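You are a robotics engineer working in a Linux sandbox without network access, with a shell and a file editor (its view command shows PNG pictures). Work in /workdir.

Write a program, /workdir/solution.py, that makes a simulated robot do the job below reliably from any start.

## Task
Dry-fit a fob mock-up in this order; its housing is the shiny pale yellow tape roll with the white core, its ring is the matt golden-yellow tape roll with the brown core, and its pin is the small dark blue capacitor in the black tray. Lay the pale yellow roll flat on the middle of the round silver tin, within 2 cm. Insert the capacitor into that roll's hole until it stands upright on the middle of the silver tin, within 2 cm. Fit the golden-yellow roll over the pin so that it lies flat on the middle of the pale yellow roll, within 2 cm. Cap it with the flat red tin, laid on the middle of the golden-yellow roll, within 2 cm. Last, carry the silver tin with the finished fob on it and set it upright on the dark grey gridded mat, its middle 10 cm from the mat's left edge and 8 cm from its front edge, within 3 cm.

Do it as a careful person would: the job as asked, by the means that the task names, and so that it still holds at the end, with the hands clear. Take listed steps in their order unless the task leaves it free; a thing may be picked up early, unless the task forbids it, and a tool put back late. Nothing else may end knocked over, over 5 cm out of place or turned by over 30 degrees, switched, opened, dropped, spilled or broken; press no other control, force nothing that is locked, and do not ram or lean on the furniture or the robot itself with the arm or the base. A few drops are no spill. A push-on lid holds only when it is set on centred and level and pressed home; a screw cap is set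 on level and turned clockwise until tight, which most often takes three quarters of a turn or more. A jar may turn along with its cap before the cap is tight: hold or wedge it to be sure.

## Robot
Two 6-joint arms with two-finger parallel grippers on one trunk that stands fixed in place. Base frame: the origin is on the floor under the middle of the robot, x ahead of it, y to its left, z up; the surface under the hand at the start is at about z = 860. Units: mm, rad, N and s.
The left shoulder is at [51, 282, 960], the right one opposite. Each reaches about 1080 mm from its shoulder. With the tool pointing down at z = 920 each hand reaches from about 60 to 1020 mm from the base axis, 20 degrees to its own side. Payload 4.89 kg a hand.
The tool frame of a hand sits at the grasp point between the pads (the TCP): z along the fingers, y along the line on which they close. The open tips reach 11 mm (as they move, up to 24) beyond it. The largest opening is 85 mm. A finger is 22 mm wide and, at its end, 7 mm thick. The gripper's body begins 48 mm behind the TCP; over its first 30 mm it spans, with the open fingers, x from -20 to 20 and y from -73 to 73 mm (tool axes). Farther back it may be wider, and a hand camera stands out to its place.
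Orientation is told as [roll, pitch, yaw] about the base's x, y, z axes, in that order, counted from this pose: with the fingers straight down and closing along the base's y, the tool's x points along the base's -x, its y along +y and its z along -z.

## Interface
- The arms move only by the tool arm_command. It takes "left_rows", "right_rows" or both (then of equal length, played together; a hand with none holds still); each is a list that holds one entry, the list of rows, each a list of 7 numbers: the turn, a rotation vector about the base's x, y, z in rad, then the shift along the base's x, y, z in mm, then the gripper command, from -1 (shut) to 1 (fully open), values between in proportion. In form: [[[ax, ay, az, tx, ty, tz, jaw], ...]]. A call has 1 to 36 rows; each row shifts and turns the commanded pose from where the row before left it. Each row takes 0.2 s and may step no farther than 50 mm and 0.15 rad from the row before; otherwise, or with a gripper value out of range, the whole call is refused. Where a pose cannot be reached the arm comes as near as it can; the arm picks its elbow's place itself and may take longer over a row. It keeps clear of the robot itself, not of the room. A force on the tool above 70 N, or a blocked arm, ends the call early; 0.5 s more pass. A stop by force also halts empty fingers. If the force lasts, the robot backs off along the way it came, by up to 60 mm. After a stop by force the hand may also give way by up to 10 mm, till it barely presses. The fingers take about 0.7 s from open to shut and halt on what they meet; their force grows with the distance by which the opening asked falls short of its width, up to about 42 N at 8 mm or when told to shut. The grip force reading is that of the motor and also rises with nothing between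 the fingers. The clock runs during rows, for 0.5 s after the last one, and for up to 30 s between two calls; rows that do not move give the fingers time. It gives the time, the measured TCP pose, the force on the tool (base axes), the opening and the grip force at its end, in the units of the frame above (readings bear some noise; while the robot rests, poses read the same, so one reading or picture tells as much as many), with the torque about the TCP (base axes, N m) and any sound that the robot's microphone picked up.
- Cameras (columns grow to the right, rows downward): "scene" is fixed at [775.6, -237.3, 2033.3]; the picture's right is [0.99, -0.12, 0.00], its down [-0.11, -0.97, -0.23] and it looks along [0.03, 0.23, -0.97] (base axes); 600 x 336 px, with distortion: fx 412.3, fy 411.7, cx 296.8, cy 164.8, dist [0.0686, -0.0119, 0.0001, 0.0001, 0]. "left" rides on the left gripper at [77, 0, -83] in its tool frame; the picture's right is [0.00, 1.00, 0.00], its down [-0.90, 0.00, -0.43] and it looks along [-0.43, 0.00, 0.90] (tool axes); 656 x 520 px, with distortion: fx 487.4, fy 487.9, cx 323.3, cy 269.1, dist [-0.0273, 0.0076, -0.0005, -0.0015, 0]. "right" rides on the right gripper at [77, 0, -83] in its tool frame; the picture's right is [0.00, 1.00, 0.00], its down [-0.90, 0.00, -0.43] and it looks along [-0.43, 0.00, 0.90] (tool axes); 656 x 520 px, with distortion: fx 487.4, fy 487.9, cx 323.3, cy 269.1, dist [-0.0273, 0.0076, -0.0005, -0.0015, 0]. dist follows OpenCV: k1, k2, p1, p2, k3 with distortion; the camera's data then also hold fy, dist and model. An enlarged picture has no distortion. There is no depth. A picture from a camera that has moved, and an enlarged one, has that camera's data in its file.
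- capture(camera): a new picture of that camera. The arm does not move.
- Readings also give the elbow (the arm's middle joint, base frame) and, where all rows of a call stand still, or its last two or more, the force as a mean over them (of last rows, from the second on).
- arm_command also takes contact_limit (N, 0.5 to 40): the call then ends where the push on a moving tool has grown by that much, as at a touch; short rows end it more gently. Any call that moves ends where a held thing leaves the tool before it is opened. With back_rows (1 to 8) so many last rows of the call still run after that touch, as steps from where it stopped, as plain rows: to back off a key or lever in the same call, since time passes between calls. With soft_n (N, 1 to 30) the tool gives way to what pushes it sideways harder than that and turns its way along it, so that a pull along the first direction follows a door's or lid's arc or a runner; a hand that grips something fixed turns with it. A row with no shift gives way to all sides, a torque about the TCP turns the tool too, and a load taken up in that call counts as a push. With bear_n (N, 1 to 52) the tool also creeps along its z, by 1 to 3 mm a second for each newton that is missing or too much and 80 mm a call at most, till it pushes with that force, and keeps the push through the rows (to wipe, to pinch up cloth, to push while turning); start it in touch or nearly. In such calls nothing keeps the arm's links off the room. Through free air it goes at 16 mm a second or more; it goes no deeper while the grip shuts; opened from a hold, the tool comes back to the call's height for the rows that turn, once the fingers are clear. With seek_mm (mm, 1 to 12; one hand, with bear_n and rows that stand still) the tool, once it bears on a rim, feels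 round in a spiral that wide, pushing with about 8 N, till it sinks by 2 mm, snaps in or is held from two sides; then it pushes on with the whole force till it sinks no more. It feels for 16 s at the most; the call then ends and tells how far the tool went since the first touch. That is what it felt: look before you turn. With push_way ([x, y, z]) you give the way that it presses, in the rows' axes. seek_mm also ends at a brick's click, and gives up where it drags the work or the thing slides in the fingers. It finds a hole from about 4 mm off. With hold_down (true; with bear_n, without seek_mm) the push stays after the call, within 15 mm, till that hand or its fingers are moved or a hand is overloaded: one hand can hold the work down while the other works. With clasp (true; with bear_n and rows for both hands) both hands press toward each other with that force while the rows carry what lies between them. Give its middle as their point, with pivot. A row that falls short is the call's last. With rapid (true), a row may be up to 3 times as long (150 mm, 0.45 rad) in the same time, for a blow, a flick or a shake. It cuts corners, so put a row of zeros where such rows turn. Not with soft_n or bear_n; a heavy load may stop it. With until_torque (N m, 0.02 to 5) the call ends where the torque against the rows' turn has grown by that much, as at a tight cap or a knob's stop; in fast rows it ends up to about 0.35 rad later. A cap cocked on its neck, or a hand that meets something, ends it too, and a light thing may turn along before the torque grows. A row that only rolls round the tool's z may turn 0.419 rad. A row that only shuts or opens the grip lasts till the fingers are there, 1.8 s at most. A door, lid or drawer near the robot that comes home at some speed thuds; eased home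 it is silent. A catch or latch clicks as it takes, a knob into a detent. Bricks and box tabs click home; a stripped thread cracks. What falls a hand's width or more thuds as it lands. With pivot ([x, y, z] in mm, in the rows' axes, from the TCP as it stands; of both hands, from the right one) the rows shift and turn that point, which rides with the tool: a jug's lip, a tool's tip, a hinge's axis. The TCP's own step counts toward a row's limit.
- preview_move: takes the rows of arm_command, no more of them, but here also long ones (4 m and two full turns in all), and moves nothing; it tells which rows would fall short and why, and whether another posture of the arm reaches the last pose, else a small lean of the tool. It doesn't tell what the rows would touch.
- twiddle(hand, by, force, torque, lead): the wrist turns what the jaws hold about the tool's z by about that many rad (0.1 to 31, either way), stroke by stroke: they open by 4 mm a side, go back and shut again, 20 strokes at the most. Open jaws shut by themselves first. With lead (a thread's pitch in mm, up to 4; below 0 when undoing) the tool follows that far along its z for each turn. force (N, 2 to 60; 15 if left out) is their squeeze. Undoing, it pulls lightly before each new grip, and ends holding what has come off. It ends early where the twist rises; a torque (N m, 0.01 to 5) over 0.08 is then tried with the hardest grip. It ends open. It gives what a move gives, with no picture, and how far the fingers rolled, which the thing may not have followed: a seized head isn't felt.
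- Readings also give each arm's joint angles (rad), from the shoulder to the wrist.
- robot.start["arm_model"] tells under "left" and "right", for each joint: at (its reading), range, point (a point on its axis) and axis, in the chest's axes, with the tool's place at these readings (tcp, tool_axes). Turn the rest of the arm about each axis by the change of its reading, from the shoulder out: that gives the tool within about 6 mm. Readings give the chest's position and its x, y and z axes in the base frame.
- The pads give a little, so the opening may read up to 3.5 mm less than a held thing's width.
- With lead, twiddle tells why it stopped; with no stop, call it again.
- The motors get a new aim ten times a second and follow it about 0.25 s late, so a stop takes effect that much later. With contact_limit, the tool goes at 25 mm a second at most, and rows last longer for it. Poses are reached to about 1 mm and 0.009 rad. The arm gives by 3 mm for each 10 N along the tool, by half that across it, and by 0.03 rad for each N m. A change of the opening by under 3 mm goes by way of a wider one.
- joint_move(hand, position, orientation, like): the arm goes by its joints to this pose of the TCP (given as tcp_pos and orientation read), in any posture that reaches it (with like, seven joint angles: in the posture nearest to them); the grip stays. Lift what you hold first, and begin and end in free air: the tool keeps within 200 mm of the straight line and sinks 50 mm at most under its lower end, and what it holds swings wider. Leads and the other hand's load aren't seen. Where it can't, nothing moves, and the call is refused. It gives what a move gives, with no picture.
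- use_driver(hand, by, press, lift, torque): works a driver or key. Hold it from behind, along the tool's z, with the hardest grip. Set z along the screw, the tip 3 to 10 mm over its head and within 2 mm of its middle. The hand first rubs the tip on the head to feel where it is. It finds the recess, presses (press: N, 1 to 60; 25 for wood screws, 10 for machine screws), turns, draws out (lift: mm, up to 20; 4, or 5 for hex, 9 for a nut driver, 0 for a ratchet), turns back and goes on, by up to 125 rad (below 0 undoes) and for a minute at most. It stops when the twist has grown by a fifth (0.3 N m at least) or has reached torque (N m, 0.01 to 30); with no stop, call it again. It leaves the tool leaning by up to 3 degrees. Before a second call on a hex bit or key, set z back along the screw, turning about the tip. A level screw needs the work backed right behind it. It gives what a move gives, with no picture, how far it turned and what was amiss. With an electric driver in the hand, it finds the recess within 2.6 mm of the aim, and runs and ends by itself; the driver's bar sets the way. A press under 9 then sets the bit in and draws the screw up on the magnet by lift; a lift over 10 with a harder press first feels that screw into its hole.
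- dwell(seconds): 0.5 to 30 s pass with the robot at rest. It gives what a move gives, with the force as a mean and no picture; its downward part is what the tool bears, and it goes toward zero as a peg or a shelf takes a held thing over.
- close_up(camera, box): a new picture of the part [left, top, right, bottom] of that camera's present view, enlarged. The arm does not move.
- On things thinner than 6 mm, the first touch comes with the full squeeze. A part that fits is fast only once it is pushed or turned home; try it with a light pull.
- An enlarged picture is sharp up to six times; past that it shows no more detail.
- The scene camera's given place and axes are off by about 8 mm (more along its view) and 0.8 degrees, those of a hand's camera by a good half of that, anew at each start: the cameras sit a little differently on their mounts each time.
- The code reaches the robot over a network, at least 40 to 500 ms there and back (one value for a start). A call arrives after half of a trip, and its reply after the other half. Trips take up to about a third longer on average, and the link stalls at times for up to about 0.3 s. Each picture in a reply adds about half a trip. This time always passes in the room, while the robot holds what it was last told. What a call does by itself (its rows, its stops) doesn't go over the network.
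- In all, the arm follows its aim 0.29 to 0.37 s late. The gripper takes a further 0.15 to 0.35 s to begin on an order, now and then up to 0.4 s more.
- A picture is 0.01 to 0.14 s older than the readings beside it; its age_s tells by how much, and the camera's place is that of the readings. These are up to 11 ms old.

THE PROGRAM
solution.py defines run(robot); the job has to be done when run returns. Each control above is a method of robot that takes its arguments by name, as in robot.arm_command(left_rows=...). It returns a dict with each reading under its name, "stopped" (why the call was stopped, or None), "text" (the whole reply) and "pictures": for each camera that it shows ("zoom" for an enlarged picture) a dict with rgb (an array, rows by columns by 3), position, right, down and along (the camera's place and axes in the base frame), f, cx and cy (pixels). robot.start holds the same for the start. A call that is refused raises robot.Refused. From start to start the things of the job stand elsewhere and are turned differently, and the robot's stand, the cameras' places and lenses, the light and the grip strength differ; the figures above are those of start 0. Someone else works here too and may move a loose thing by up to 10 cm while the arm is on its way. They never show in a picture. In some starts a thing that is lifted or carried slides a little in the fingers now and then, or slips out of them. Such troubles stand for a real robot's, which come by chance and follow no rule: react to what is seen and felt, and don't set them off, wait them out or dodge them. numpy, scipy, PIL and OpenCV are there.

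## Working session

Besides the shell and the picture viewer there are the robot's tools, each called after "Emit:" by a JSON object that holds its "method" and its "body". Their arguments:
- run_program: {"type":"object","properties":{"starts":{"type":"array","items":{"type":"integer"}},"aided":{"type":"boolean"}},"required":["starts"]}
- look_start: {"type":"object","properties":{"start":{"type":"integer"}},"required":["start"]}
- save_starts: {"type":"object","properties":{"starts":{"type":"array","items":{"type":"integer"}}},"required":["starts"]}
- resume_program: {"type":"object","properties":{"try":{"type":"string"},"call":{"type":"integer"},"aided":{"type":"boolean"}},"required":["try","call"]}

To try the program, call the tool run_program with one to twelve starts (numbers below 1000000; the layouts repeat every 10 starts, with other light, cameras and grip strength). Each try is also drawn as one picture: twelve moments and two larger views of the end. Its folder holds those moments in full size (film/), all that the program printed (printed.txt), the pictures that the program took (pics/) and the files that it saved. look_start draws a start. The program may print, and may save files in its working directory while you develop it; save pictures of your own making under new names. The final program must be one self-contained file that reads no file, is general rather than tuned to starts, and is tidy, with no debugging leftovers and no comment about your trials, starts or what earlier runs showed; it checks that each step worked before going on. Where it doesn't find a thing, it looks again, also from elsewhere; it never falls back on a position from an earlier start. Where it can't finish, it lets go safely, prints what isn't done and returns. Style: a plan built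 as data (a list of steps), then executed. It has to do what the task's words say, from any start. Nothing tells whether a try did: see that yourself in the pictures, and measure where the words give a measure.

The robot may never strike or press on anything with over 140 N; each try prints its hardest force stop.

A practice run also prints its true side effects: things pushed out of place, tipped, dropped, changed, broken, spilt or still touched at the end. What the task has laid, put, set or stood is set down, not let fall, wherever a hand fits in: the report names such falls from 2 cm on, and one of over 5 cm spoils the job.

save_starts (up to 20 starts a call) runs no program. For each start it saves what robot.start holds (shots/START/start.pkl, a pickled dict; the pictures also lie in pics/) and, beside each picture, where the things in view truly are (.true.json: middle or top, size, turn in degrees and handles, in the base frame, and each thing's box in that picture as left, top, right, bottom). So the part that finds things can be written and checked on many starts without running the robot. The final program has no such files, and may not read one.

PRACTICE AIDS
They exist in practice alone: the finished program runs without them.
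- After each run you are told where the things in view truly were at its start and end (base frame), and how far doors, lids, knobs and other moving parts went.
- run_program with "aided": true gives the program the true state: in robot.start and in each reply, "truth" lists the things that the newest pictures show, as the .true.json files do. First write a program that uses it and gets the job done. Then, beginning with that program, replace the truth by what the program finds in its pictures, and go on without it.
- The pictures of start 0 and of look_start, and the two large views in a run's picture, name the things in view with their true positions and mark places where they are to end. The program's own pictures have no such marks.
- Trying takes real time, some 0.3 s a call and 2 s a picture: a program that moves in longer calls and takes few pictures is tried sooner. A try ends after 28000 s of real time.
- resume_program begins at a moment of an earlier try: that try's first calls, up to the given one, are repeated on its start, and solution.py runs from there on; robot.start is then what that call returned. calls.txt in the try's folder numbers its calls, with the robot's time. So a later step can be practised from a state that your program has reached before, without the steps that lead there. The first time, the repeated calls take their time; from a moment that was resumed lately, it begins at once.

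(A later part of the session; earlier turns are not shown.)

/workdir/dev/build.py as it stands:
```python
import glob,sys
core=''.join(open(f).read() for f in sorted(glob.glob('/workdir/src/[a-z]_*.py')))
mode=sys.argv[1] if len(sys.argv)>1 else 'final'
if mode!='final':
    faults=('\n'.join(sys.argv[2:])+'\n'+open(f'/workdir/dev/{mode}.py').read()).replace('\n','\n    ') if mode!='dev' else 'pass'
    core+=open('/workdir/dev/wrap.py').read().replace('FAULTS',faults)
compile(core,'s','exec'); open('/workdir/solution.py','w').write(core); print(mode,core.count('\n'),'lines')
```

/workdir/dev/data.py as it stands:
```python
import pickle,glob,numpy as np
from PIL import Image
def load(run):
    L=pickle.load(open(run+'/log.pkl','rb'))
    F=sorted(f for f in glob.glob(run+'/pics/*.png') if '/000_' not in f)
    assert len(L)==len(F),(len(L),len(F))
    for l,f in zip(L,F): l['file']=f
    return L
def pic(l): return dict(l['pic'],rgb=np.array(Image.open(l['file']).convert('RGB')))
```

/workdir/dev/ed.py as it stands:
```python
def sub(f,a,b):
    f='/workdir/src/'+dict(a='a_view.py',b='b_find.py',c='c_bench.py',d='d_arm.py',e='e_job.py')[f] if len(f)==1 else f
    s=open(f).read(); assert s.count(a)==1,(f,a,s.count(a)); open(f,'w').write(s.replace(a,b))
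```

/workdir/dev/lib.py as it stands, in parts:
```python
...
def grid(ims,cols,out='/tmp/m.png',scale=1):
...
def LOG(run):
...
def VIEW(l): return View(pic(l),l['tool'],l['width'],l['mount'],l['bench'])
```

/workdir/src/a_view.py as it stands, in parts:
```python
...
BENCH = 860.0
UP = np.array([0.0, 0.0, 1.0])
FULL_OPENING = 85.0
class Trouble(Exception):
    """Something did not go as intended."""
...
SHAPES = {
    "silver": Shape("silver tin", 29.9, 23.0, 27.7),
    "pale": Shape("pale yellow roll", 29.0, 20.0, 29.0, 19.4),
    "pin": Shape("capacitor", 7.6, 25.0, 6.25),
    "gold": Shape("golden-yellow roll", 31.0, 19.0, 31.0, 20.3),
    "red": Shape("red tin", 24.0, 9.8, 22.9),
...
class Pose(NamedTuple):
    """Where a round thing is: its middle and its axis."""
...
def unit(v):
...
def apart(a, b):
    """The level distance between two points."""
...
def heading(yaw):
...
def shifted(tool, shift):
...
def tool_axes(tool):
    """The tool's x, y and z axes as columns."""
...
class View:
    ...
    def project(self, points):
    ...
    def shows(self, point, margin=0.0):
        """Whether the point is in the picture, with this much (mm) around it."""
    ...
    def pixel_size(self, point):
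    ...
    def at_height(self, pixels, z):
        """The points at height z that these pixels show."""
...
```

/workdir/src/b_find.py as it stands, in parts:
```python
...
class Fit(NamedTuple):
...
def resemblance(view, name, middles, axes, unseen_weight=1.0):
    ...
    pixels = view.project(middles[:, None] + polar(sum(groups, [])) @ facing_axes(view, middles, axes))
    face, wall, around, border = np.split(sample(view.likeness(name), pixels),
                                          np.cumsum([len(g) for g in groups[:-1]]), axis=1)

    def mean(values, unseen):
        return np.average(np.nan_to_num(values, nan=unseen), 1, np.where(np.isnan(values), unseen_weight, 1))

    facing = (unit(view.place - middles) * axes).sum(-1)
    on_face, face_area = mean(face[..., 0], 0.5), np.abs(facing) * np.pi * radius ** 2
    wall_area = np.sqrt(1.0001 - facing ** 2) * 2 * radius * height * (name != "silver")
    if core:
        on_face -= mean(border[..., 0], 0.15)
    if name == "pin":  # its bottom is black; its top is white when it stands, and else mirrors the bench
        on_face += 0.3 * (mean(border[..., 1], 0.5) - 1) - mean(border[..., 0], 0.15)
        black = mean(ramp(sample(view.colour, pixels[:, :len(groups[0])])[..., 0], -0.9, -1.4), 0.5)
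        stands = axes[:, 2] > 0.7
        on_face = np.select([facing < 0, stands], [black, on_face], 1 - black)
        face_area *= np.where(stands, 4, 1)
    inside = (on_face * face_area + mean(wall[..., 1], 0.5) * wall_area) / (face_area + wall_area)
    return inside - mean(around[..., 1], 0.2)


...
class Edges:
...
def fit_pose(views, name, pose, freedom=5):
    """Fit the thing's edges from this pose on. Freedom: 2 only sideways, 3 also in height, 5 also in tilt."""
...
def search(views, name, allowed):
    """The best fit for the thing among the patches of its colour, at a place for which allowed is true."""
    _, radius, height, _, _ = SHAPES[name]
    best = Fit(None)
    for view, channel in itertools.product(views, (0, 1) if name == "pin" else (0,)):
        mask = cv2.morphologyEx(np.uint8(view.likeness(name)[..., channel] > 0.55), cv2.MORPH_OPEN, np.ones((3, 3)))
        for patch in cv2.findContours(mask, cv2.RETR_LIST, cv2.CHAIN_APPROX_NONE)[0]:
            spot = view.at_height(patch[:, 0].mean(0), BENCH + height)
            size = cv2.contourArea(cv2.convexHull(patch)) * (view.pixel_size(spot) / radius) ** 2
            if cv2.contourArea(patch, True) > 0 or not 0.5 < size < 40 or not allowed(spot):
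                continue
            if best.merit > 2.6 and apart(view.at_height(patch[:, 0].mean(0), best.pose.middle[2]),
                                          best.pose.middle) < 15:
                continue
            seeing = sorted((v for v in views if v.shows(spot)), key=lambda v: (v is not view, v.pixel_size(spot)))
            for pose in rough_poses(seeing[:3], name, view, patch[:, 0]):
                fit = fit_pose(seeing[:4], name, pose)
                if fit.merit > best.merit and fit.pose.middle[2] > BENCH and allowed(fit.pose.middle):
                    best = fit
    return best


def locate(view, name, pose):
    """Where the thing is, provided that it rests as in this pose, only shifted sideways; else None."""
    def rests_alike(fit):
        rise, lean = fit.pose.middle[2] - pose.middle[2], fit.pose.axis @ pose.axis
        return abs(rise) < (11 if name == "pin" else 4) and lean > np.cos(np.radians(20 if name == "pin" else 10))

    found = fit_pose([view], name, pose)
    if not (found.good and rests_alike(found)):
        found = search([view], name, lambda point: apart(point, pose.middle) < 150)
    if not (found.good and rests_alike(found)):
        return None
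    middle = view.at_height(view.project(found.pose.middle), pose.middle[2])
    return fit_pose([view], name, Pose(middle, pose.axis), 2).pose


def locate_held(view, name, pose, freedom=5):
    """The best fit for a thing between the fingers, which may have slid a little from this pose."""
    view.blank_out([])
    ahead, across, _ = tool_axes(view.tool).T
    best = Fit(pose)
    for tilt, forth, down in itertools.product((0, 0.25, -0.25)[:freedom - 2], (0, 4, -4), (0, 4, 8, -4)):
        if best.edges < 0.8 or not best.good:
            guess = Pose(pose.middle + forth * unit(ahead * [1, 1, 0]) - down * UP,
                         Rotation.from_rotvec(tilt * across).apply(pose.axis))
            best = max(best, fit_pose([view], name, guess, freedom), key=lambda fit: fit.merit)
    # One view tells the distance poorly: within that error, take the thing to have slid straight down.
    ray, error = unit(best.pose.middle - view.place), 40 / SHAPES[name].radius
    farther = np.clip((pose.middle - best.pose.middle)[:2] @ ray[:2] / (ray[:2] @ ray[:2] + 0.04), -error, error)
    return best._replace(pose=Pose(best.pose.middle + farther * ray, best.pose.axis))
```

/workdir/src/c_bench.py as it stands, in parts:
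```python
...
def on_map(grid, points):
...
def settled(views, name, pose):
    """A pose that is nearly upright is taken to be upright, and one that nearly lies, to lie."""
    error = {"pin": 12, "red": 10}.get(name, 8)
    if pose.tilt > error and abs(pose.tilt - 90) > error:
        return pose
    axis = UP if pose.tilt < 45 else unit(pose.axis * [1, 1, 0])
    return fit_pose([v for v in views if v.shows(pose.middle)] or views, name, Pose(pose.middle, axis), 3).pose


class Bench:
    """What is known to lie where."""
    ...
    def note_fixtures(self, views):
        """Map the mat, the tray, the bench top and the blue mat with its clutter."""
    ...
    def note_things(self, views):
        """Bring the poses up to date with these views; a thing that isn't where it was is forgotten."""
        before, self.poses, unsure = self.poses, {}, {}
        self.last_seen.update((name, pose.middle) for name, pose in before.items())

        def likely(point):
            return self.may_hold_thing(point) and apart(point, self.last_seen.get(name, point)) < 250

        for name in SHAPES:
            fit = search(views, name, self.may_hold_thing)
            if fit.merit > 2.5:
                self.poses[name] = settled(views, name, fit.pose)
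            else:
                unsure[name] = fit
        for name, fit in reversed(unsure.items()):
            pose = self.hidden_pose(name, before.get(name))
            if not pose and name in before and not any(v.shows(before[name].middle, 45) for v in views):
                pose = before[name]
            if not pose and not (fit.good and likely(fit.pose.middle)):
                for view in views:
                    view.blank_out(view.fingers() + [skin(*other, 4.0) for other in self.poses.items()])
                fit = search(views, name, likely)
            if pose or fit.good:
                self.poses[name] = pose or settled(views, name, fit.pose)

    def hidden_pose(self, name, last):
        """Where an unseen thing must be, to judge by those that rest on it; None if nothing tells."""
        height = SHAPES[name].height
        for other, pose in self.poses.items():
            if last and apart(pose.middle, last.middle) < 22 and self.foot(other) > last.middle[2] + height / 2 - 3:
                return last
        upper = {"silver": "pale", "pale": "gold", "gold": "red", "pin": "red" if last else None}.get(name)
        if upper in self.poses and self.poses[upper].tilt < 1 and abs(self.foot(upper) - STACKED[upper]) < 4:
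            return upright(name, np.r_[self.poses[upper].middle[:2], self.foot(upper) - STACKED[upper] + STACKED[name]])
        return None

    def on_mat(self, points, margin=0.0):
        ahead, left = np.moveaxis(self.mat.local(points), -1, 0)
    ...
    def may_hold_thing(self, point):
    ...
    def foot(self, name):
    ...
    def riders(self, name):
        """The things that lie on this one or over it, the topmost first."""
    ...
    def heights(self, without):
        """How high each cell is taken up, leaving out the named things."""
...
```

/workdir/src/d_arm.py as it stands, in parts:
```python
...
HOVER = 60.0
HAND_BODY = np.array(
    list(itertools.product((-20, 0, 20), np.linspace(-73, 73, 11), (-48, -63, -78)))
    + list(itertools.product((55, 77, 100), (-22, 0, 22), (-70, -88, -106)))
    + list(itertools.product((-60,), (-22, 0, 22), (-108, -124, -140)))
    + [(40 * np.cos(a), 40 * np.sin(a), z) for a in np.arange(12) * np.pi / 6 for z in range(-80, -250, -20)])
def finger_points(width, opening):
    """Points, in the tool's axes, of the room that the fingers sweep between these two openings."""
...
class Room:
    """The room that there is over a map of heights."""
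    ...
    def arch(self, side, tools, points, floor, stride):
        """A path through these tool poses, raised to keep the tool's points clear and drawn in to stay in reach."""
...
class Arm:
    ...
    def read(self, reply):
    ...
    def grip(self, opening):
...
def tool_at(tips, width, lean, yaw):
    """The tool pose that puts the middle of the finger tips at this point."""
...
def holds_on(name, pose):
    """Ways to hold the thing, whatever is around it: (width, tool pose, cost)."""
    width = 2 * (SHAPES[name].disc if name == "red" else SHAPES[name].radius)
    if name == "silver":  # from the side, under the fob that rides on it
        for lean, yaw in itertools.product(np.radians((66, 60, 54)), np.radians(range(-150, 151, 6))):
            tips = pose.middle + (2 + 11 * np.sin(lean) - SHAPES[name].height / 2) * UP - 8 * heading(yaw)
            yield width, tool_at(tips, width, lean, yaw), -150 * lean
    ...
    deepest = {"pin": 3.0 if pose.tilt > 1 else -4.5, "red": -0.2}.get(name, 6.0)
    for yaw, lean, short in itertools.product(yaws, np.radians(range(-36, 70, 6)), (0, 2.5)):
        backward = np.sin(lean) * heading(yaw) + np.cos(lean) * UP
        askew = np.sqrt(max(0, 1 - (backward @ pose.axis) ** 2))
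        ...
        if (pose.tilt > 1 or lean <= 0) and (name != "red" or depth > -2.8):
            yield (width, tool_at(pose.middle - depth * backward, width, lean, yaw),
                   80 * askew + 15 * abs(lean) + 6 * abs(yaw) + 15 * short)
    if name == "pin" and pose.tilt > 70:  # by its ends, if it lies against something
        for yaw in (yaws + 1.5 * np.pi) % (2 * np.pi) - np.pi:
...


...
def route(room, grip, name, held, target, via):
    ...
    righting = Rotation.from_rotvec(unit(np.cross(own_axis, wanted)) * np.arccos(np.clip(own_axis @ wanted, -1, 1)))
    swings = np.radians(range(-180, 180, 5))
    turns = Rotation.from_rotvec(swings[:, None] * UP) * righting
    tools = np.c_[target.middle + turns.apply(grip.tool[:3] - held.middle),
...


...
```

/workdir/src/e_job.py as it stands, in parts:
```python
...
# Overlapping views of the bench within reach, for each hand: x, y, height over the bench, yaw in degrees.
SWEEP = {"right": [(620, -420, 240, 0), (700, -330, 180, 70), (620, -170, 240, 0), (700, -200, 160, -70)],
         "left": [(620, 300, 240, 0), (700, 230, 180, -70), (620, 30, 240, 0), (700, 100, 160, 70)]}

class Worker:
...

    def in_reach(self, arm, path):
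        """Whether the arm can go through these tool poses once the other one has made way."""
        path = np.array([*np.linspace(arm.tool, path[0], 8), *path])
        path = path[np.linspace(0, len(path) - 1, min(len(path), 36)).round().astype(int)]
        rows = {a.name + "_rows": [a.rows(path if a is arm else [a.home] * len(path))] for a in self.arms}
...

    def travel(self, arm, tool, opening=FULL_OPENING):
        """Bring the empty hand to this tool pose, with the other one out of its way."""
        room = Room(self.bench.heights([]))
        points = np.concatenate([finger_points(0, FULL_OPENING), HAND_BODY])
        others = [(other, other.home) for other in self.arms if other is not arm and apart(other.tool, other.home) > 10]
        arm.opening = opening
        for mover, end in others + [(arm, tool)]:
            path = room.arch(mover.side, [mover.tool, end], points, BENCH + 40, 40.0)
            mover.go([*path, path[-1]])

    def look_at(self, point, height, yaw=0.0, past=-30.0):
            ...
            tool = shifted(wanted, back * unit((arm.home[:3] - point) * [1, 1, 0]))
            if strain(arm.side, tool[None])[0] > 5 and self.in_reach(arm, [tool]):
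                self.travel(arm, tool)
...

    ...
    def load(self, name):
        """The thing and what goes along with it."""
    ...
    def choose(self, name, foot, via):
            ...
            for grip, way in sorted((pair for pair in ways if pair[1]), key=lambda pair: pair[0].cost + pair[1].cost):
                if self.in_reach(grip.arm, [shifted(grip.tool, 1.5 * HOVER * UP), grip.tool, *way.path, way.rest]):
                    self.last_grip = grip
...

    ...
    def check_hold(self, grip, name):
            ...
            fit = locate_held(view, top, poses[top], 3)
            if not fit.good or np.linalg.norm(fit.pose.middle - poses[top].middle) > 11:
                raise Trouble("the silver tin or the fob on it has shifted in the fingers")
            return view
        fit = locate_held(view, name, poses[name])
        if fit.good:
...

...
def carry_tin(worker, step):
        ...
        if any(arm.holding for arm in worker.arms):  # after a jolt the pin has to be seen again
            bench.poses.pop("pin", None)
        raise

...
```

View /tmp/m.png

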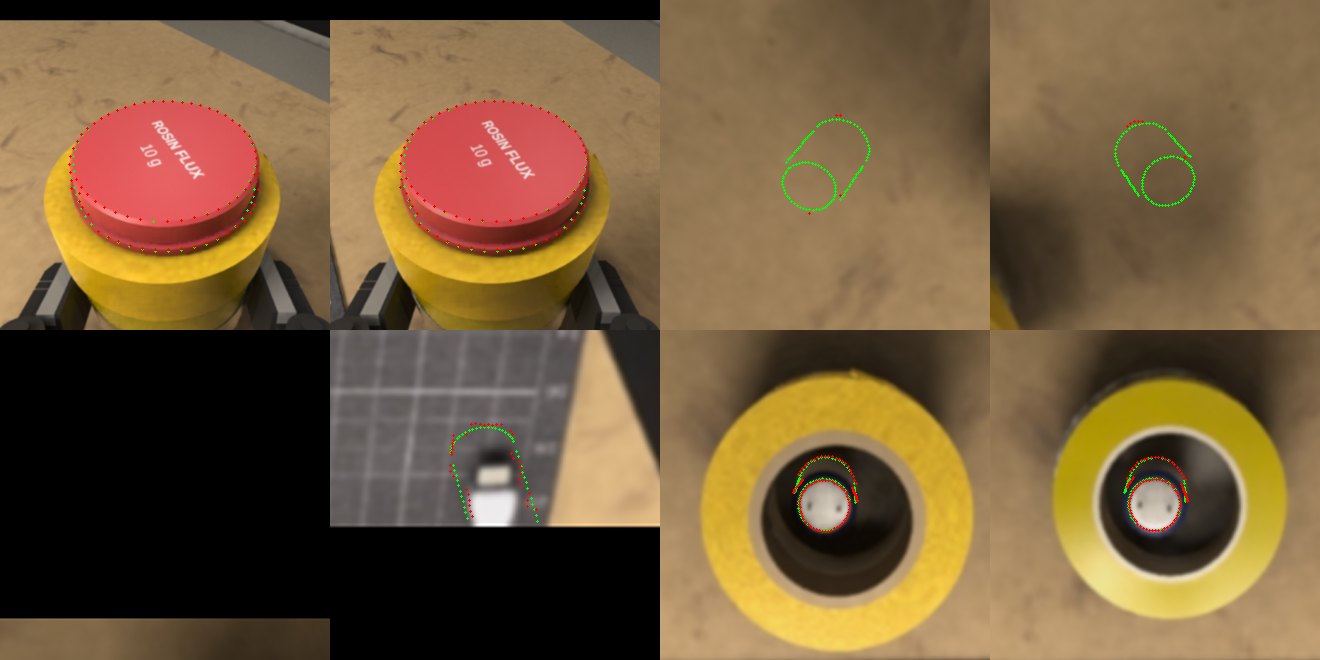

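```bash
cd /workdir && python3 - <<'EOF'
exec(open('dev/ed.py').read())
sub('b','''    on_face, face_area = mean(face[..., 0], 0.5), np.abs(facing) * np.pi * radius ** 2
''','''    on_face, on_wall = mean(face[..., 0], 0.5), mean(wall[..., 1], 0.3 if name == "pin" else 0.5)
    face_area = np.abs(facing) * np.pi * radius ** 2
''')
sub('b','''        on_face = np.select([facing < 0, stands], [black, on_face], 1 - black)
''','''        on_face = np.where(stands, on_face, on_wall * np.where(facing < 0, black, 1 - black))
''')
sub('b','''mean(wall[..., 1], 0.5) * wall_area)''','''on_wall * wall_area)''')
sub('b','''    for tilt, forth, down in itertools.product((0, 0.25, -0.25)[:freedom - 2], (0, 4, -4), (0, 4, 8, -4)):
        if best.edges < 0.8 or not best.good:
            guess = Pose(pose.middle + forth * unit(ahead * [1, 1, 0]) - down * UP,
                         Rotation.from_rotvec(tilt * across).apply(pose.axis))
''','''    forth = unit(ahead * [1, 1, 0])
    shifts = (0, 4 * forth, -4 * forth, 3 * across, -3 * across)
    for tilt, shift, down in itertools.product((0, 0.25, -0.25)[:freedom - 2], shifts, (0, 4, 8, -4)):
        if best.edges < 0.75 or not best.good:
            guess = Pose(pose.middle + shift - down * UP, Rotation.from_rotvec(tilt * across).apply(pose.axis))
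''')
sub('e','''            if not fit.good or np.linalg.norm(fit.pose.middle - poses[top].middle) > 11:
                raise Trouble("the silver tin or the fob on it has shifted in the fingers")
            return view
''','''            slide = fit.pose.middle - poses[top].middle
            if fit.colours < 0.5 or np.linalg.norm(slide) > 11:
                raise Trouble("the silver tin or the fob on it has shifted in the fingers")
            for thing in self.load(name):
                poses[thing] = Pose(poses[thing].middle + slide * fit.good, poses[thing].axis)
            return view
''')
sub('e','''    def in_reach(self, arm, path):
        """Whether the arm can go through these tool poses once the other one has made way."""
        path = np.array([*np.linspace(arm.tool, path[0], 8), *path])
''','''    def way_to(self, arm, tool):
        """A clear path for the empty hand to this tool pose."""
        points = np.concatenate([finger_points(0, FULL_OPENING), HAND_BODY])
        return Room(self.bench.heights([])).arch(arm.side, [arm.tool, tool], points, BENCH + 40, 40.0)

    def in_reach(self, arm, tool, onward=()):
        """Whether the arm can go to this tool pose and on through others, once the other arm has made way."""
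        path = np.array([*self.way_to(arm, tool), *onward])
''')
sub('e','''        room = Room(self.bench.heights([]))
        points = np.concatenate([finger_points(0, FULL_OPENING), HAND_BODY])
''','')
sub('e','''            path = room.arch(mover.side, [mover.tool, end], points, BENCH + 40, 40.0)
''','''            path = self.way_to(mover, end)
''')
sub('e','self.in_reach(arm, [tool])','self.in_reach(arm, tool)')
sub('e','self.in_reach(grip.arm, [shifted(grip.tool, 1.5 * HOVER * UP), grip.tool, *way.path, way.rest])','self.in_reach(grip.arm, shifted(grip.tool, HOVER * UP), [grip.tool, *way.path, way.rest])')
sub('e','''            bench.poses.pop("pin", None)
''','''            bench.last_seen["pin"] = bench.poses.pop("pin").middle
''')
sub('d','''    swings = np.radians(range(-180, 180, 5))
''','''    if (righting.apply(tool_axes(grip.tool)[:, 2]))[2] > -0.3:  # the hand would have to lie too flat
        return None
    swings = np.radians(range(-180, 180, 5))
'''.replace('(righting.apply(tool_axes(grip.tool)[:, 2]))[2]','righting.apply(tool_axes(grip.tool)[:, 2])[2]'))
EOF
cat > dev/t_fp.py <<'EOF'
exec(open('/workdir/dev/lib.py').read())
import re
from multiprocessing import Pool
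def sets_of(d):
    looks=[];sets=[]
    for t in open(d+'/out.txt'):
        m=re.match(r'\s+look (\d+)',t)
        if m: looks.append(int(m[1]))
        if 'KNOWN' in t: sets.append(looks[-3:] if len(looks)>8 else looks[:])
    return sets
def job(d):
    cv2.setNumThreads(1); L=LOG(d); b=Bench(); b.note_fixtures([VIEW(l) for l in L[:8]]); out=[]
    for s in sets_of(d)[:10]:
        V=[VIEW(L[i]) for i in s]; T=L[s[-1]]['truth']
        for k in NAMES:
            c=np.array(T[k]['centre']); c2=np.array(T['silver']['centre'])
            near=lambda p:apart(p,c)<45 or apart(p,c2)<45
            f=search(V,k,lambda p:b.may_hold_thing(p) and not near(p)); g=search(V,k,near)
            out.append((k,d[5:],s[0],f.merit,f.colours,None if f.pose is None else f.pose.middle.round(),g.merit if g.pose is not None and apart(g.pose.middle,c)<6 else None))
    return out
NAMES=sys.argv[1].split(',')
R=sum(Pool(8).map(job,sorted(sum((glob.glob('runs/'+a+'*') for a in sys.argv[2:]),[]))),[])
for k in NAMES:
    r=[x for x in R if x[0]==k]; print(k,len(r),'true merits',np.sort([x[6] for x in r if x[6]])[:12])
    for x in sorted(r,key=lambda x:-x[3])[:4]: print('  false',x[1],x[2],f'{x[3]:.2f} c{x[4]:.2f}',x[5])
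EOF
nproc; time python3 dev/t_fp.py pin,red,silver,pale,gold 011 012 013 015
```

```text
2
pin 91 true merits [1.8  2.1  2.25 2.25 2.28 2.3  2.43 2.49 2.5  2.5  2.53 2.54]
  false 012_start24 0 2.01 c0.01 [863.  65. 938.]
  false 015_start27 0 2.00 c0.37 [913. 460. 881.]
  false 011_start22 82 1.94 c0.41 [1035.  187.  890.]
  false 011_start21 29 1.94 c0.04 [864.  78. 944.]
red 91 true merits [2.2  2.55 2.57 2.57 2.58 2.59 2.61 2.63 2.63 2.66 2.66 2.66]
  false 011_start22 77 2.29 c0.91 [1000.   33.  881.]
  false 015_start27 61 2.14 c0.80 [1017.   45.  870.]
  false 011_start22 47 2.05 c0.75 [1016.  -59.  886.]
  false 011_start22 52 2.02 c0.86 [994.  37. 884.]
silver 91 true merits [0.48 0.78 0.84 2.05 2.45 2.51 2.53 2.54 2.56 2.65 2.66 2.67]
  false 013_start27 0 2.18 c0.85 [ 936. -597.  872.]
  false 015_start27 0 2.01 c0.83 [ 935. -597.  872.]
  false 012_start25 0 1.86 c0.76 [ 856. -506.  872.]
  false 011_start22 0 1.85 c0.59 [ 935. -549.  872.]
pale 91 true merits [0.97 1.04 1.04 1.05 1.09 1.1  1.11 1.11 1.34 2.52 2.63 2.74]
  false 011_start20 0 2.52 c0.72 [706. 536. 882.]
  false 015_start28 0 2.38 c0.58 [574. 451. 945.]
  false 013_start28 0 2.30 c0.51 [574. 477. 899.]
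  false 012_start32 0 2.27 c0.68 [749. 534. 884.]
gold 91 true merits [1.48 1.56 1.6  1.61 1.63 1.64 1.64 1.65 1.67 1.68 1.69 1.7 ]
  false 011_start20 0 0.00 c0.00 None
  false 011_start20 14 0.00 c0.00 None
  false 011_start20 28 0.00 c0.00 None
  false 011_start20 52 0.00 c0.00 None
real	2m7.739s
user	3m49.070s
sys	0m4.310s
```

```bash
cd /workdir && python3 - <<'EOF'
exec(open('dev/ed.py').read())
sub('b','''                if fit.merit > best.merit and fit.pose.middle[2] > BENCH and allowed(fit.pose.middle):
''','''                whole = any(v.shows(fit.pose.middle, 1.2 * radius) for v in seeing[:4])
                if whole and fit.merit > best.merit and fit.pose.middle[2] > BENCH and allowed(fit.pose.middle):
''')
sub('c','''            if fit.merit > 2.5:
''','''            if fit.merit > 2.7 or fit.merit > 2.5 and likely(fit.pose.middle):
''')
sub('dev/t_fp.py',"Pool(8)","Pool(2)")
sub('dev/t_fp.py',"np.sort([x[6] for x in r if x[6]])[:12])","np.sort([x[6] for x in r if x[6]])[:8],'survey',np.sort([x[6] or 0 for x in r if x[2]==0])[:4])")
sub('dev/t_fp.py',"[:4]: print","[:3]: print")
EOF
python3 dev/t_fp.py pin,red,silver,pale 011 012 013 015; python3 dev/build.py drop "VICTIMS=['pin']" "FRAC=(0.8,1.0)"
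```

```text
pin 91 true merits [1.8  2.1  2.25 2.25 2.28 2.3  2.43 2.49] survey [2.43 2.49 2.5  2.53]
  false 015_start27 0 2.00 c0.37 [913. 460. 881.]
  false 011_start22 82 1.94 c0.41 [1035.  187.  890.]
  false 013_start27 0 1.94 c0.51 [889. 446. 895.]
red 91 true merits [2.2  2.55 2.57 2.57 2.58 2.59 2.61 2.63] survey [2.8  2.82 2.83 2.84]
  false 011_start22 77 2.29 c0.91 [1000.   33.  881.]
  false 015_start27 61 2.14 c0.80 [1017.   45.  870.]
  false 011_start22 47 2.05 c0.75 [1016.  -59.  886.]
silver 91 true merits [0.48 0.78 0.84 2.05 2.45 2.51 2.53 2.54] survey [2.51 2.65 2.67 2.68]
  false 012_start25 0 1.86 c0.76 [ 856. -506.  872.]
  false 011_start21 0 1.83 c0.48 [ 856. -559.  872.]
  false 012_start26 0 1.77 c0.55 [ 907. -556.  872.]
pale 91 true merits [0.97 1.04 1.04 1.05 1.09 1.1  1.11 1.11] survey [0.   2.74 2.81 2.84]
  false 012_start32 43 1.03 c0.04 [994. 138. 900.]
  false 015_start29 67 0.62 c0.00 [807. 107. 882.]
  false 011_start20 0 0.00 c0.00 None
drop 1384 lines
```

Emit:
{"method": "run_program", "body": {"starts": [30,31,33], "aided": true}}

```text
start 30: the program ran to its end; ended at 297 s after 146 calls; force stops 0; side effects: none; picture: runs/016_start30/film.png
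truly, at the start (base frame, mm): heat tape roll middle [757.0, 125.0, 870.0], turned -82.0 degrees; alcohol pad tin middle [713.0, 26.0, 871.0], turned -83.0 degrees; capacitor middle [720.0, 280.0, 879.0], turned -90.0 degrees; insulating tape middle [620.0, -93.0, 869.0], turned 167.0 degrees; flux tin middle [700.0, -290.0, 864.0], turned -90.0 degrees; gridded bench mat middle [1044.0, -87.0, 861.0], turned -90.0 degrees; antistatic tray middle [720.0, 280.0, 871.0], turned -90.0 degrees; flux tin lid middle [700.0, -290.0, 867.0], turned -90.0 degrees; supply lead plug middle [888.0, 250.0, 863.0], turned -90.0 degrees
truly, at the end (base frame, mm): heat tape roll middle [901.0, 113.0, 895.0], turned -67.0 degrees; alcohol pad tin middle [901.0, 113.0, 873.0], turned -68.0 degrees; insulating tape middle [902.0, 114.0, 914.0], turned -179.0 degrees; flux tin middle [903.0, 113.0, 928.0], turned -75.0 degrees; gridded bench mat middle [1044.0, -87.0, 861.0], turned -90.0 degrees; antistatic tray middle [720.0, 280.0, 871.0], turned -90.0 degrees; cleaning cloth middle [669.0, 618.0, 861.0], its own corners [[582.0, 693.0, 861.0], [594.0, 536.0, 861.0], [750.0, 545.0, 861.0], [739.0, 702.0, 861.0]], 100% lying open
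truly, parts that move: disc hub turns from 0 (shut) to 360 (open) degrees: -0 at the start, -0 to -0 on the way, -0 at the end; reset lever turns from 0 (shut) to 22 (open) degrees: -0 at the start, -0 to -0 on the way, -0 at the end; fan rotor turns from 0 (shut) to 360 (open) degrees: 0 at the start, 0 to 0 on the way, 0 at the end; fan push switch slides from 0 (shut) to 3 (open) mm: -0 at the start, -0 to -0 on the way, -0 at the end
FAULT pin 0.95
Trouble: the capacitor has slipped out of the fingers
All steps are done.

start 31: the program ran to its end; ended at 574 s after 258 calls; force stops 0; side effects: capacitor was dropped, not set down; picture: runs/016_start31/film.png
truly, at the start (base frame, mm): heat tape roll middle [565.0, -156.0, 870.0], turned -150.0 degrees; alcohol pad tin middle [673.0, 64.0, 871.0], turned 13.0 degrees; capacitor middle [670.0, 280.0, 879.0], turned -90.0 degrees; insulating tape middle [549.0, -54.0, 869.0], turned -104.0 degrees; flux tin middle [650.0, -290.0, 864.0], turned -90.0 degrees; gridded bench mat middle [994.0, -87.0, 861.0], turned -90.0 degrees; antistatic tray middle [670.0, 280.0, 871.0], turned -90.0 degrees; flux tin lid middle [650.0, -290.0, 867.0], turned -90.0 degrees; supply lead plug middle [838.0, 250.0, 863.0], turned -90.0 degrees; reset lever middle [870.0, -21.0, 894.0], turned to -0.0 degrees (shut 0.0, open 22.0); card adapter middle [892.0, -204.0, 909.0], turned -88.0 degrees; four-port controller board middle [876.0, -74.0, 882.0], turned -90.0 degrees
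truly, at the end (base frame, mm): heat tape roll middle [672.0, 63.0, 893.0], turned -150.0 degrees; alcohol pad tin middle [673.0, 64.0, 871.0], turned 13.0 degrees; capacitor middle [673.0, 102.0, 875.0], turned -104.0 degrees; insulating tape middle [549.0, -54.0, 869.0], turned -104.0 degrees; flux tin middle [650.0, -290.0, 864.0], turned -90.0 degrees; gridded bench mat middle [994.0, -87.0, 861.0], turned -90.0 degrees; flux tin lid middle [650.0, -290.0, 867.0], turned -90.0 degrees; antistatic tray middle [670.0, 280.0, 871.0], turned -90.0 degrees; fine screwdriver middle [771.0, -526.0, 865.0], turned 92.0 degrees
truly, parts that move: reset lever turns from 0 (shut) to 22 (open) degrees: -0 at the start, -0 to -0 on the way, -0 at the end; disc hub turns from 0 (shut) to 360 (open) degrees: -0 at the start, -0 to -0 on the way, -0 at the end; fan rotor turns from 0 (shut) to 360 (open) degrees: 0 at the start, 0 to 0 on the way, 0 at the end; fan push switch slides from 0 (shut) to 3 (open) mm: -0 at the start, -0 to -0 on the way, -0 at the end; lens sled slides from 0 (shut) to 11 (open) mm: 0 at the start, 0 to 0 on the way, 0 at the end; bench supply power switch turns from -12 (shut) to 12 (open) degrees: -12 at the start, -12 to -12 on the way, -12 at the end
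 should be
Trouble: the capacitor is not seen where it should be
Trouble: the capacitor is not seen where it should be
Trouble: the capacitor is not seen where it should be
Trouble: the capacitor is not seen where it should be
Trouble: the capacitor is not seen where it should be
Trouble: the capacitor is not seen where it should be
Trouble: the capacitor is not seen where it should be
Not done: stand the capacitor in that roll's hole; fit the golden-yellow roll over the pin; cap the fob with t

start 33: the program ran to its end; ended at 276 s after 170 calls; force stops 0; side effects: none; picture: runs/016_start33/film.png
truly, at the start (base frame, mm): heat tape roll middle [592.0, 90.0, 870.0], turned 63.0 degrees; alcohol pad tin middle [726.0, -16.0, 871.0], turned 90.0 degrees; capacitor middle [720.0, 230.0, 879.0], turned -90.0 degrees; insulating tape middle [697.0, -438.0, 869.0], turned 117.0 degrees; flux tin middle [700.0, -340.0, 864.0], turned -90.0 degrees; gridded bench mat middle [1044.0, -137.0, 861.0], turned -90.0 degrees; antistatic tray middle [720.0, 230.0, 871.0], turned -90.0 degrees; flux tin lid middle [700.0, -340.0, 867.0], turned -90.0 degrees; supply lead plug middle [888.0, 200.0, 863.0], turned -90.0 degrees
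truly, at the end (base frame, mm): heat tape roll middle [902.0, 63.0, 895.0], turned 88.0 degrees; alcohol pad tin middle [902.0, 64.0, 873.0], turned 115.0 degrees; insulating tape middle [902.0, 62.0, 914.0], turned 142.0 degrees; flux tin middle [903.0, 62.0, 928.0], turned -65.0 degrees; gridded bench mat middle [1044.0, -137.0, 861.0], turned -90.0 degrees; cleaning cloth middle [668.0, 568.0, 861.0], its own corners [[582.0, 643.0, 861.0], [594.0, 486.0, 861.0], [750.0, 495.0, 861.0], [739.0, 652.0, 861.0]], 100% lying open; antistatic tray middle [720.0, 230.0, 871.0], turned -90.0 degrees
truly, parts that move: disc hub turns from 0 (shut) to 360 (open) degrees: -0 at the start, -0 to -0 on the way, -0 at the end; reset lever turns from 0 (shut) to 22 (open) degrees: -0 at the start, -0 to -0 on the way, -0 at the end; fan rotor turns from 0 (shut) to 360 (open) degrees: 0 at the start, 0 to 0 on the way, 0 at the end; voltage dial turns from 0 (shut) to 240 (open) degrees: 0 at the start, 0 to 0 on the way, 0 at the end; fan push switch slides from 0 (shut) to 3 (open) mm: -0 at the start, -0 to -0 on the way, -0 at the end
FAULT pin 0.89
Trouble: the capacitor has slipped out of the fingers
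All steps are done.
```

```bash
cd /workdir && for s in 30 33 31; do echo == $s; grep -A75 "^FAULT" runs/016_start$s/out.txt | grep -E "truth pin|(search|fit_pose) pin|CHOOSE|^Trouble" | cut -c1-125 | head -11; done; grep -E "truth pale|search pale" runs/012_start26/out.txt | head -4; cat > dev/see2.py <<'EOF'
exec(open('/workdir/dev/lib.py').read())
ims=[]
for a in sys.argv[2:]:
    run,k,ns=a.split(':'); L=LOG(run)
    for n in eval('['+ns+']'):
        v=VIEW(L[n]); c=np.array(L[n]['truth'][k]['centre']); half=float(sys.argv[1])/v.pixel_size(c); Z=130/half; m=v.project(c)
        ims.append(255*(cv2.warpAffine(v.rgb,np.array([[Z,0,(half-m[0])*Z],[0,Z,(half-m[1])*Z]]),(260,260),flags=cv2.INTER_CUBIC).clip(0)/255)**.7)
grid(ims,min(5,len(ims)))
EOF
python3 dev/see2.py 45 016s31:pin:17,18,19,20,24
```

```text
== 30
        truth pin [714.0, 28.0, 898.0] 0
Trouble: the capacitor has slipped out of the fingers
       search pin () [714.   28.  894.9] t3 e0.91 c0.79
       fit_pose pin (3,) [713.4  27.6 895.2] t0 e0.79 c0.77
       search pin () [713.9  27.6 898.3] t13 e0.76 c0.73
  CHOOSE gold ('left', 'cost 0 [619.3 -93.2 881.9] [0. 0. 0.] open 85 ->', '[713.1  26.6 912.2] t0') 0.7s
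  CHOOSE red ('right', 'cost 3 [ 699.7 -289.8  886.4] [0. 0. 0.] open 71 ->', '[713.7  26.6 926.6] t0') 0.6s
== 33
        truth pin [720.0, 62.0, 868.0] 90
Trouble: the capacitor has slipped out of the fingers
       search pin () [720.2  58.1 867.3] t87 e0.95 c0.87
       fit_pose pin (3,) [720.2  57.9 867.7] t90 e0.94 c0.87
  CHOOSE pin ('left', 'cost 124 [718.2  69.6 888.2] [  0.  -30.  -80.5] open 40 ->', '[648.   50.  872.5] t0') 0.3s
       fit_pose pin () [720.2  58.5 867.6] t89 e0.99 c0.92
       fit_pose pin (2,) [720.3  58.4 867.7] t90 e0.99 c0.89
       fit_pose pin () [719.7  61.6 869.5] t89 e0.87 c0.41
       fit_pose pin (2,) [720.5  57.9 867.7] t90 e0.83 c0.55
        truth pin [720.0, 61.0, 868.0] 90
        truth pin [720.0, 62.0, 903.0] 90
== 31
        truth pin [673.0, 102.0, 875.0] 0
Trouble: the capacitor has slipped out of the fingers
       search pin () [673.3 102.  872.1] t1 e0.87 c0.66
       fit_pose pin (3,) [673.3 102.1 872.2] t0 e0.89 c0.65
  CHOOSE pin ('left', 'cost 106 [673.3 118.9 895.4] [  0. -36. -90.] open 40 ->', '[606.  134.  872.5] t0') 0.2s
       fit_pose pin () [673.5 103.3 873.7] t3 e0.84 c0.24
       search pin () [673.9  93.  860.4] t111 e0.78 c0.72
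Trouble: the capacitor is not seen where it should be
       search pin () [673.2 101.9 872.5] t1 e0.89 c0.67
       fit_pose pin (3,) [673.1 102.1 872.6] t0 e0.89 c0.64
  CHOOSE pin ('left', 'cost 126 [673.1 118.9 895.8] [  0. -36. -90.] open 40 ->', '[606.  134.  872.5] t0') 0.2s
        truth pale [773.0, -190.0, 870.0] 0
       search pale () [ 772.8 -190.3  870. ] t0 e0.88 c0.98
        truth pale [773.0, -190.0, 905.0] 0
        truth pale [715.0, 77.0, 908.0] 0
```

View /tmp/m.png

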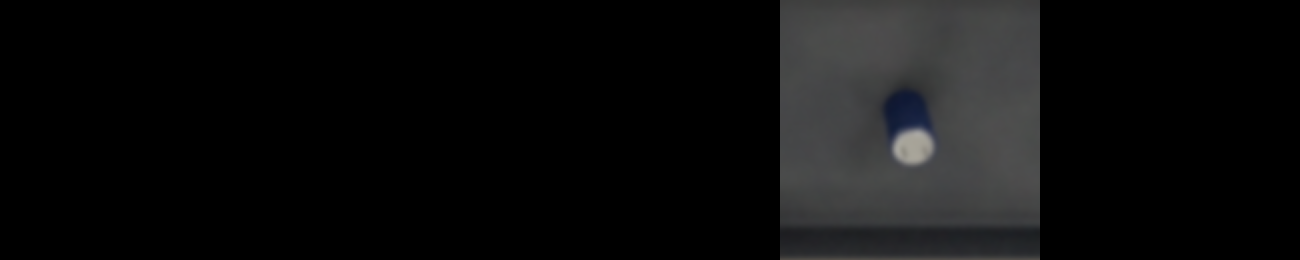

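```bash
cd /workdir && for s in 30 31; do echo == $s; grep -E "^Step|^Trouble|^FAULT|KNOWN|search" runs/016_start$s/out.txt | sed -E "s/KNOWN.*\} /KNOWN /" | cut -c1-110 | head -22; done
```

```text
== 30
       search silver () [712.5  25.5 871.5] t0 e0.88 c1.00
       search pale () [756.8 124.5 870.1] t1 e0.97 c1.00
       search pin () [719.8 279.7 876.3] t0 e0.91 c0.71
       search gold () [619.6 -93.2 870.4] t0 e0.96 c0.99
       search red () [ 699.7 -289.8  864.6] t1 e0.91 c0.98
  KNOWN mat [820. 212.] tray [718. 278.]
Step: lay the pale yellow roll on the silver tin
Step: stand the capacitor in that roll's hole
FAULT pin 0.95
Trouble: the capacitor has slipped out of the fingers
       search silver () [719.5  29.1 871.5] t0 e0.21 c0.16
       search pale () [712.8  25.2 893.1] t0 e0.97 c0.93
       search pin () [714.   28.  894.9] t3 e0.91 c0.79
       search gold () [639.5 -33.  944.6] t2 e0.22 c0.44
       search red () None
       search gold () [639.5 -33.  944.6] t2 e0.22 c0.44
  KNOWN mat [820. 212.] tray [718. 278.]
Step: fit the golden-yellow roll over the pin
       search silver () None
       search pale () [712.9  25.5 892.8] t0 e0.93 c0.99
       search pin () [713.9  27.6 898.3] t13 e0.76 c0.73
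       search gold () [619.4 -93.2 869.5] t1 e0.98 c0.94
== 31
       search silver () [673.2  63.7 871.5] t0 e0.85 c1.00
       search pale () [ 565.  -156.2  870.2] t0 e0.96 c0.93
       search pin () [670.3 280.  876.4] t1 e0.87 c0.71
       search gold () None
       search red () [ 649.7 -290.1  864.5] t0 e0.93 c0.99
       search gold () None
  KNOWN mat [770. 212.] tray [668. 278.]
       search silver () [673.1  63.8 871.5] t0 e0.88 c1.00
       search pale () None
       search pin () [670.3 279.7 876.2] t1 e0.85 c0.74
       search gold () None
       search red () [ 649.7 -290.2  864.5] t0 e0.90 c0.99
       search gold () None
  KNOWN mat [770. 212.] tray [670. 278.]
       search silver () [672.9  63.4 871.5] t0 e0.76 c1.00
       search pale () [ 564.7 -156.1  870.1] t1 e0.94 c1.00
       search pin () [663.9 278.2 886.6] t3 e0.95 c0.82
       search gold () [549.5 -54.1 869.5] t3 e0.88 c0.92
       search red () [ 649.4 -290.1  864.4] t0 e0.93 c0.99
  KNOWN mat [770. 212.] tray [668. 278.]
Step: lay the pale yellow roll on the silver tin
Step: stand the capacitor in that roll's hole
```

```bash
cd /workdir && python3 - <<'EOF'
exec(open('dev/ed.py').read())
sub('e','''[(620, -420, 240, 0), (700, -330, 180, 70), (620, -170, 240, 0), (700, -200, 160, -70)]''','''[(580, -420, 255, 0), (700, -330, 180, 70), (580, -170, 255, 0), (700, -200, 160, -70)]''')
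sub('e','''[(620, 300, 240, 0), (700, 230, 180, -70), (620, 30, 240, 0), (700, 100, 160, 70)]''','''[(620, 300, 240, 0), (700, 230, 180, -70), (580, 30, 255, 0), (700, 100, 160, 70)]''')
sub('c','''    error = {"pin": 12, "red": 10}.get(name, 8)
    if pose.tilt > error and abs(pose.tilt - 90) > error:
''','''    if pose.tilt > {"pin": 25, "red": 10}.get(name, 8) and abs(pose.tilt - 90) > 12:
''')
sub('b','''its top is white when it stands, and else mirrors the bench''','''its top is white from above, and else mirrors the bench''')
sub('b','''        stands = axes[:, 2] > 0.7
''','''        white = (axes[:, 2] > 0.7) & (facing > 0.45)
''')
sub('b','np.where(stands, on_face,','np.where(white, on_face,')
sub('b','np.where(stands, 4, 1)','np.where(white, 4, 1)')
sub('b','''    if not (found.good and rests_alike(found)):
        return None
''','''    if not (found.good and rests_alike(found)):
        same = fit_pose([view], name, pose, 2)
        return same.pose if same.edges > 0.7 and same.colours > 0.15 and apart(same.pose.middle, pose.middle) < 3 else None
''')
sub('c','''                self.poses[name] = pose or settled(views, name, fit.pose)
''','''                self.poses[name] = pose or settled(views, name, fit.pose)
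        for name in sorted(self.poses, key=self.foot):
            self.correct_height(name, views)

    def correct_height(self, name, views):
        """Take a thing that stands or lies level to rest on what is beneath it."""
        pose = self.poses[name]
        levels = [on_map(self.heights(SHAPES), pose.middle)]
        levels += [p.middle[2] + SHAPES[other].height / 2 for other, p in self.poses.items() if name in self.riders(other)]
        drop = min((self.foot(name) - level for level in levels), key=abs)
        if round(pose.tilt) in (0, 90) and abs(drop) < (14 if name == "pin" else 4):
            seen = [v.at_height(v.project(pose.middle), pose.middle[2] - drop) for v in views if v.shows(pose.middle)]
            self.poses[name] = Pose(seen[0] if len(seen) == 1 else pose.middle - drop * UP, pose.axis)
''')
sub('d','''    for yaw, lean, short in itertools.product(yaws, np.radians(range(-36, 70, 6)), (0, 2.5)):
''','''    leeway = [(0, 0), (2.5, 0)] + [(0, 5), (0, -5)] * (name == "pin")  # less deep, or off the pads' middle
    for yaw, lean, (short, aside) in itertools.product(yaws, np.radians(range(-36, 70, 6)), leeway):
''')
sub('d','''            yield (width, tool_at(pose.middle - depth * backward, width, lean, yaw),
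                   80 * askew + 15 * abs(lean) + 6 * abs(yaw) + 15 * short)
''','''            yield (width, tool_at(pose.middle - depth * backward + aside * heading(yaw), width, lean, yaw),
                   80 * askew + 15 * abs(lean) + 6 * abs(yaw) + 15 * short + 4 * abs(aside))
''')
EOF
python3 dev/build.py drop "VICTIMS=['pin']" "FRAC=(0.8,1.0)"
```

```text
drop 1397 lines
```

Emit:
{"method": "run_program", "body": {"starts": [31,34,36], "aided": true}}

```text
start 31: the program ran to its end; ended at 409 s after 199 calls; force stops 0; side effects: none; picture: runs/017_start31/film.png
truly, at the start (base frame, mm): heat tape roll middle [565.0, -156.0, 870.0], turned -150.0 degrees; alcohol pad tin middle [673.0, 64.0, 871.0], turned 13.0 degrees; capacitor middle [670.0, 280.0, 879.0], turned -90.0 degrees; insulating tape middle [549.0, -54.0, 869.0], turned -104.0 degrees; flux tin middle [650.0, -290.0, 864.0], turned -90.0 degrees; gridded bench mat middle [994.0, -87.0, 861.0], turned -90.0 degrees; antistatic tray middle [670.0, 280.0, 871.0], turned -90.0 degrees; flux tin lid middle [650.0, -290.0, 867.0], turned -90.0 degrees; supply lead plug middle [838.0, 250.0, 863.0], turned -90.0 degrees; reset lever middle [870.0, -21.0, 894.0], turned to -0.0 degrees (shut 0.0, open 22.0); card adapter middle [892.0, -204.0, 909.0], turned -88.0 degrees; four-port controller board middle [876.0, -74.0, 882.0], turned -90.0 degrees
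truly, at the end (base frame, mm): heat tape roll middle [851.0, 113.0, 895.0], turned -130.0 degrees; alcohol pad tin middle [850.0, 114.0, 873.0], turned 33.0 degrees; insulating tape middle [850.0, 112.0, 914.0], turned -84.0 degrees; flux tin middle [851.0, 112.0, 928.0], turned -69.0 degrees; gridded bench mat middle [994.0, -87.0, 861.0], turned -90.0 degrees; antistatic tray middle [670.0, 280.0, 871.0], turned -90.0 degrees; fine screwdriver middle [771.0, -526.0, 865.0], turned 92.0 degrees
truly, parts that move: reset lever turns from 0 (shut) to 22 (open) degrees: -0 at the start, -0 to -0 on the way, -0 at the end; disc hub turns from 0 (shut) to 360 (open) degrees: -0 at the start, -0 to -0 on the way, -0 at the end; fan rotor turns from 0 (shut) to 360 (open) degrees: 0 at the start, 0 to 0 on the way, 0 at the end; fan push switch slides from 0 (shut) to 3 (open) mm: -0 at the start, -0 to -0 on the way, -0 at the end
FAULT pin 0.82
Trouble: the capacitor has slipped out of the fingers
All steps are done.

start 34: the program ran to its end; ended at 314 s after 173 calls; force stops 0; side effects: none; picture: runs/017_start34/film.png
truly, at the start (base frame, mm): heat tape roll middle [732.0, -265.0, 870.0], turned 156.0 degrees; alcohol pad tin middle [724.0, 29.0, 871.0], turned 129.0 degrees; capacitor middle [720.0, 230.0, 879.0], turned -90.0 degrees; insulating tape middle [608.0, -140.0, 869.0], turned 16.0 degrees; flux tin middle [700.0, -340.0, 864.0], turned -90.0 degrees; gridded bench mat middle [1044.0, -137.0, 861.0], turned -90.0 degrees; antistatic tray middle [720.0, 230.0, 871.0], turned -90.0 degrees; flux tin lid middle [700.0, -340.0, 867.0], turned -90.0 degrees
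truly, at the end (base frame, mm): heat tape roll middle [898.0, 65.0, 895.0], turned -173.0 degrees; alcohol pad tin middle [899.0, 65.0, 873.0], turned 162.0 degrees; insulating tape middle [897.0, 67.0, 914.0], turned 59.0 degrees; flux tin middle [897.0, 68.0, 928.0], turned -57.0 degrees; gridded bench mat middle [1044.0, -137.0, 861.0], turned -90.0 degrees; cleaning cloth middle [668.0, 568.0, 861.0], its own corners [[582.0, 643.0, 861.0], [594.0, 486.0, 861.0], [750.0, 495.0, 861.0], [739.0, 652.0, 861.0]], 100% lying open; antistatic tray middle [720.0, 230.0, 871.0], turned -90.0 degrees
truly, parts that move: disc hub turns from 0 (shut) to 360 (open) degrees: -0 at the start, -0 to -0 on the way, -0 at the end; reset lever turns from 0 (shut) to 22 (open) degrees: -0 at the start, -0 to -0 on the way, -0 at the end; fan rotor turns from 0 (shut) to 360 (open) degrees: 0 at the start, 0 to 0 on the way, 0 at the end; voltage dial turns from 0 (shut) to 240 (open) degrees: 0 at the start, 0 to 0 on the way, 0 at the end; fan push switch slides from 0 (shut) to 3 (open) mm: -0 at the start, -0 to -0 on the way, -0 at the end
Trouble: the silver tin is not seen where it should be
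FAULT pin 0.93
Trouble: the capacitor has slipped out of the fingers
All steps are done.

start 36: the program ran to its end; ended at 254 s after 140 calls; force stops 0; side effects: none; picture: runs/017_start36/film.png
truly, at the start (base frame, mm): heat tape roll middle [773.0, -190.0, 870.0], turned -74.0 degrees; alcohol pad tin middle [715.0, 77.0, 871.0], turned -136.0 degrees; capacitor middle [720.0, 280.0, 879.0], turned -90.0 degrees; insulating tape middle [584.0, -204.0, 869.0], turned -129.0 degrees; flux tin middle [700.0, -290.0, 864.0], turned -90.0 degrees; gridded bench mat middle [1044.0, -87.0, 861.0], turned -90.0 degrees; flux tin lid middle [700.0, -290.0, 867.0], turned -90.0 degrees; antistatic tray middle [720.0, 280.0, 871.0], turned -90.0 degrees; supply lead plug middle [888.0, 250.0, 863.0], turned -90.0 degrees
truly, at the end (base frame, mm): heat tape roll middle [900.0, 112.0, 895.0], turned -40.0 degrees; alcohol pad tin middle [901.0, 112.0, 873.0], turned -101.0 degrees; insulating tape middle [899.0, 113.0, 914.0], turned -94.0 degrees; flux tin middle [899.0, 114.0, 928.0], turned -55.0 degrees; gridded bench mat middle [1044.0, -87.0, 861.0], turned -90.0 degrees; antistatic tray middle [720.0, 280.0, 871.0], turned -90.0 degrees
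truly, parts that move: reset lever turns from 0 (shut) to 22 (open) degrees: -0 at the start, -0 to -0 on the way, -0 at the end; voltage dial turns from 0 (shut) to 240 (open) degrees: 0 at the start, 0 to 0 on the way, 0 at the end; fan push switch slides from 0 (shut) to 3 (open) mm: -0 at the start, -0 to -0 on the way, -0 at the end; fan rotor turns from 0 (shut) to 360 (open) degrees: 0 at the start, 0 to 0 on the way, 0 at the end
FAULT pin 0.92
Trouble: the capacitor has slipped out of the fingers
All steps are done.
```

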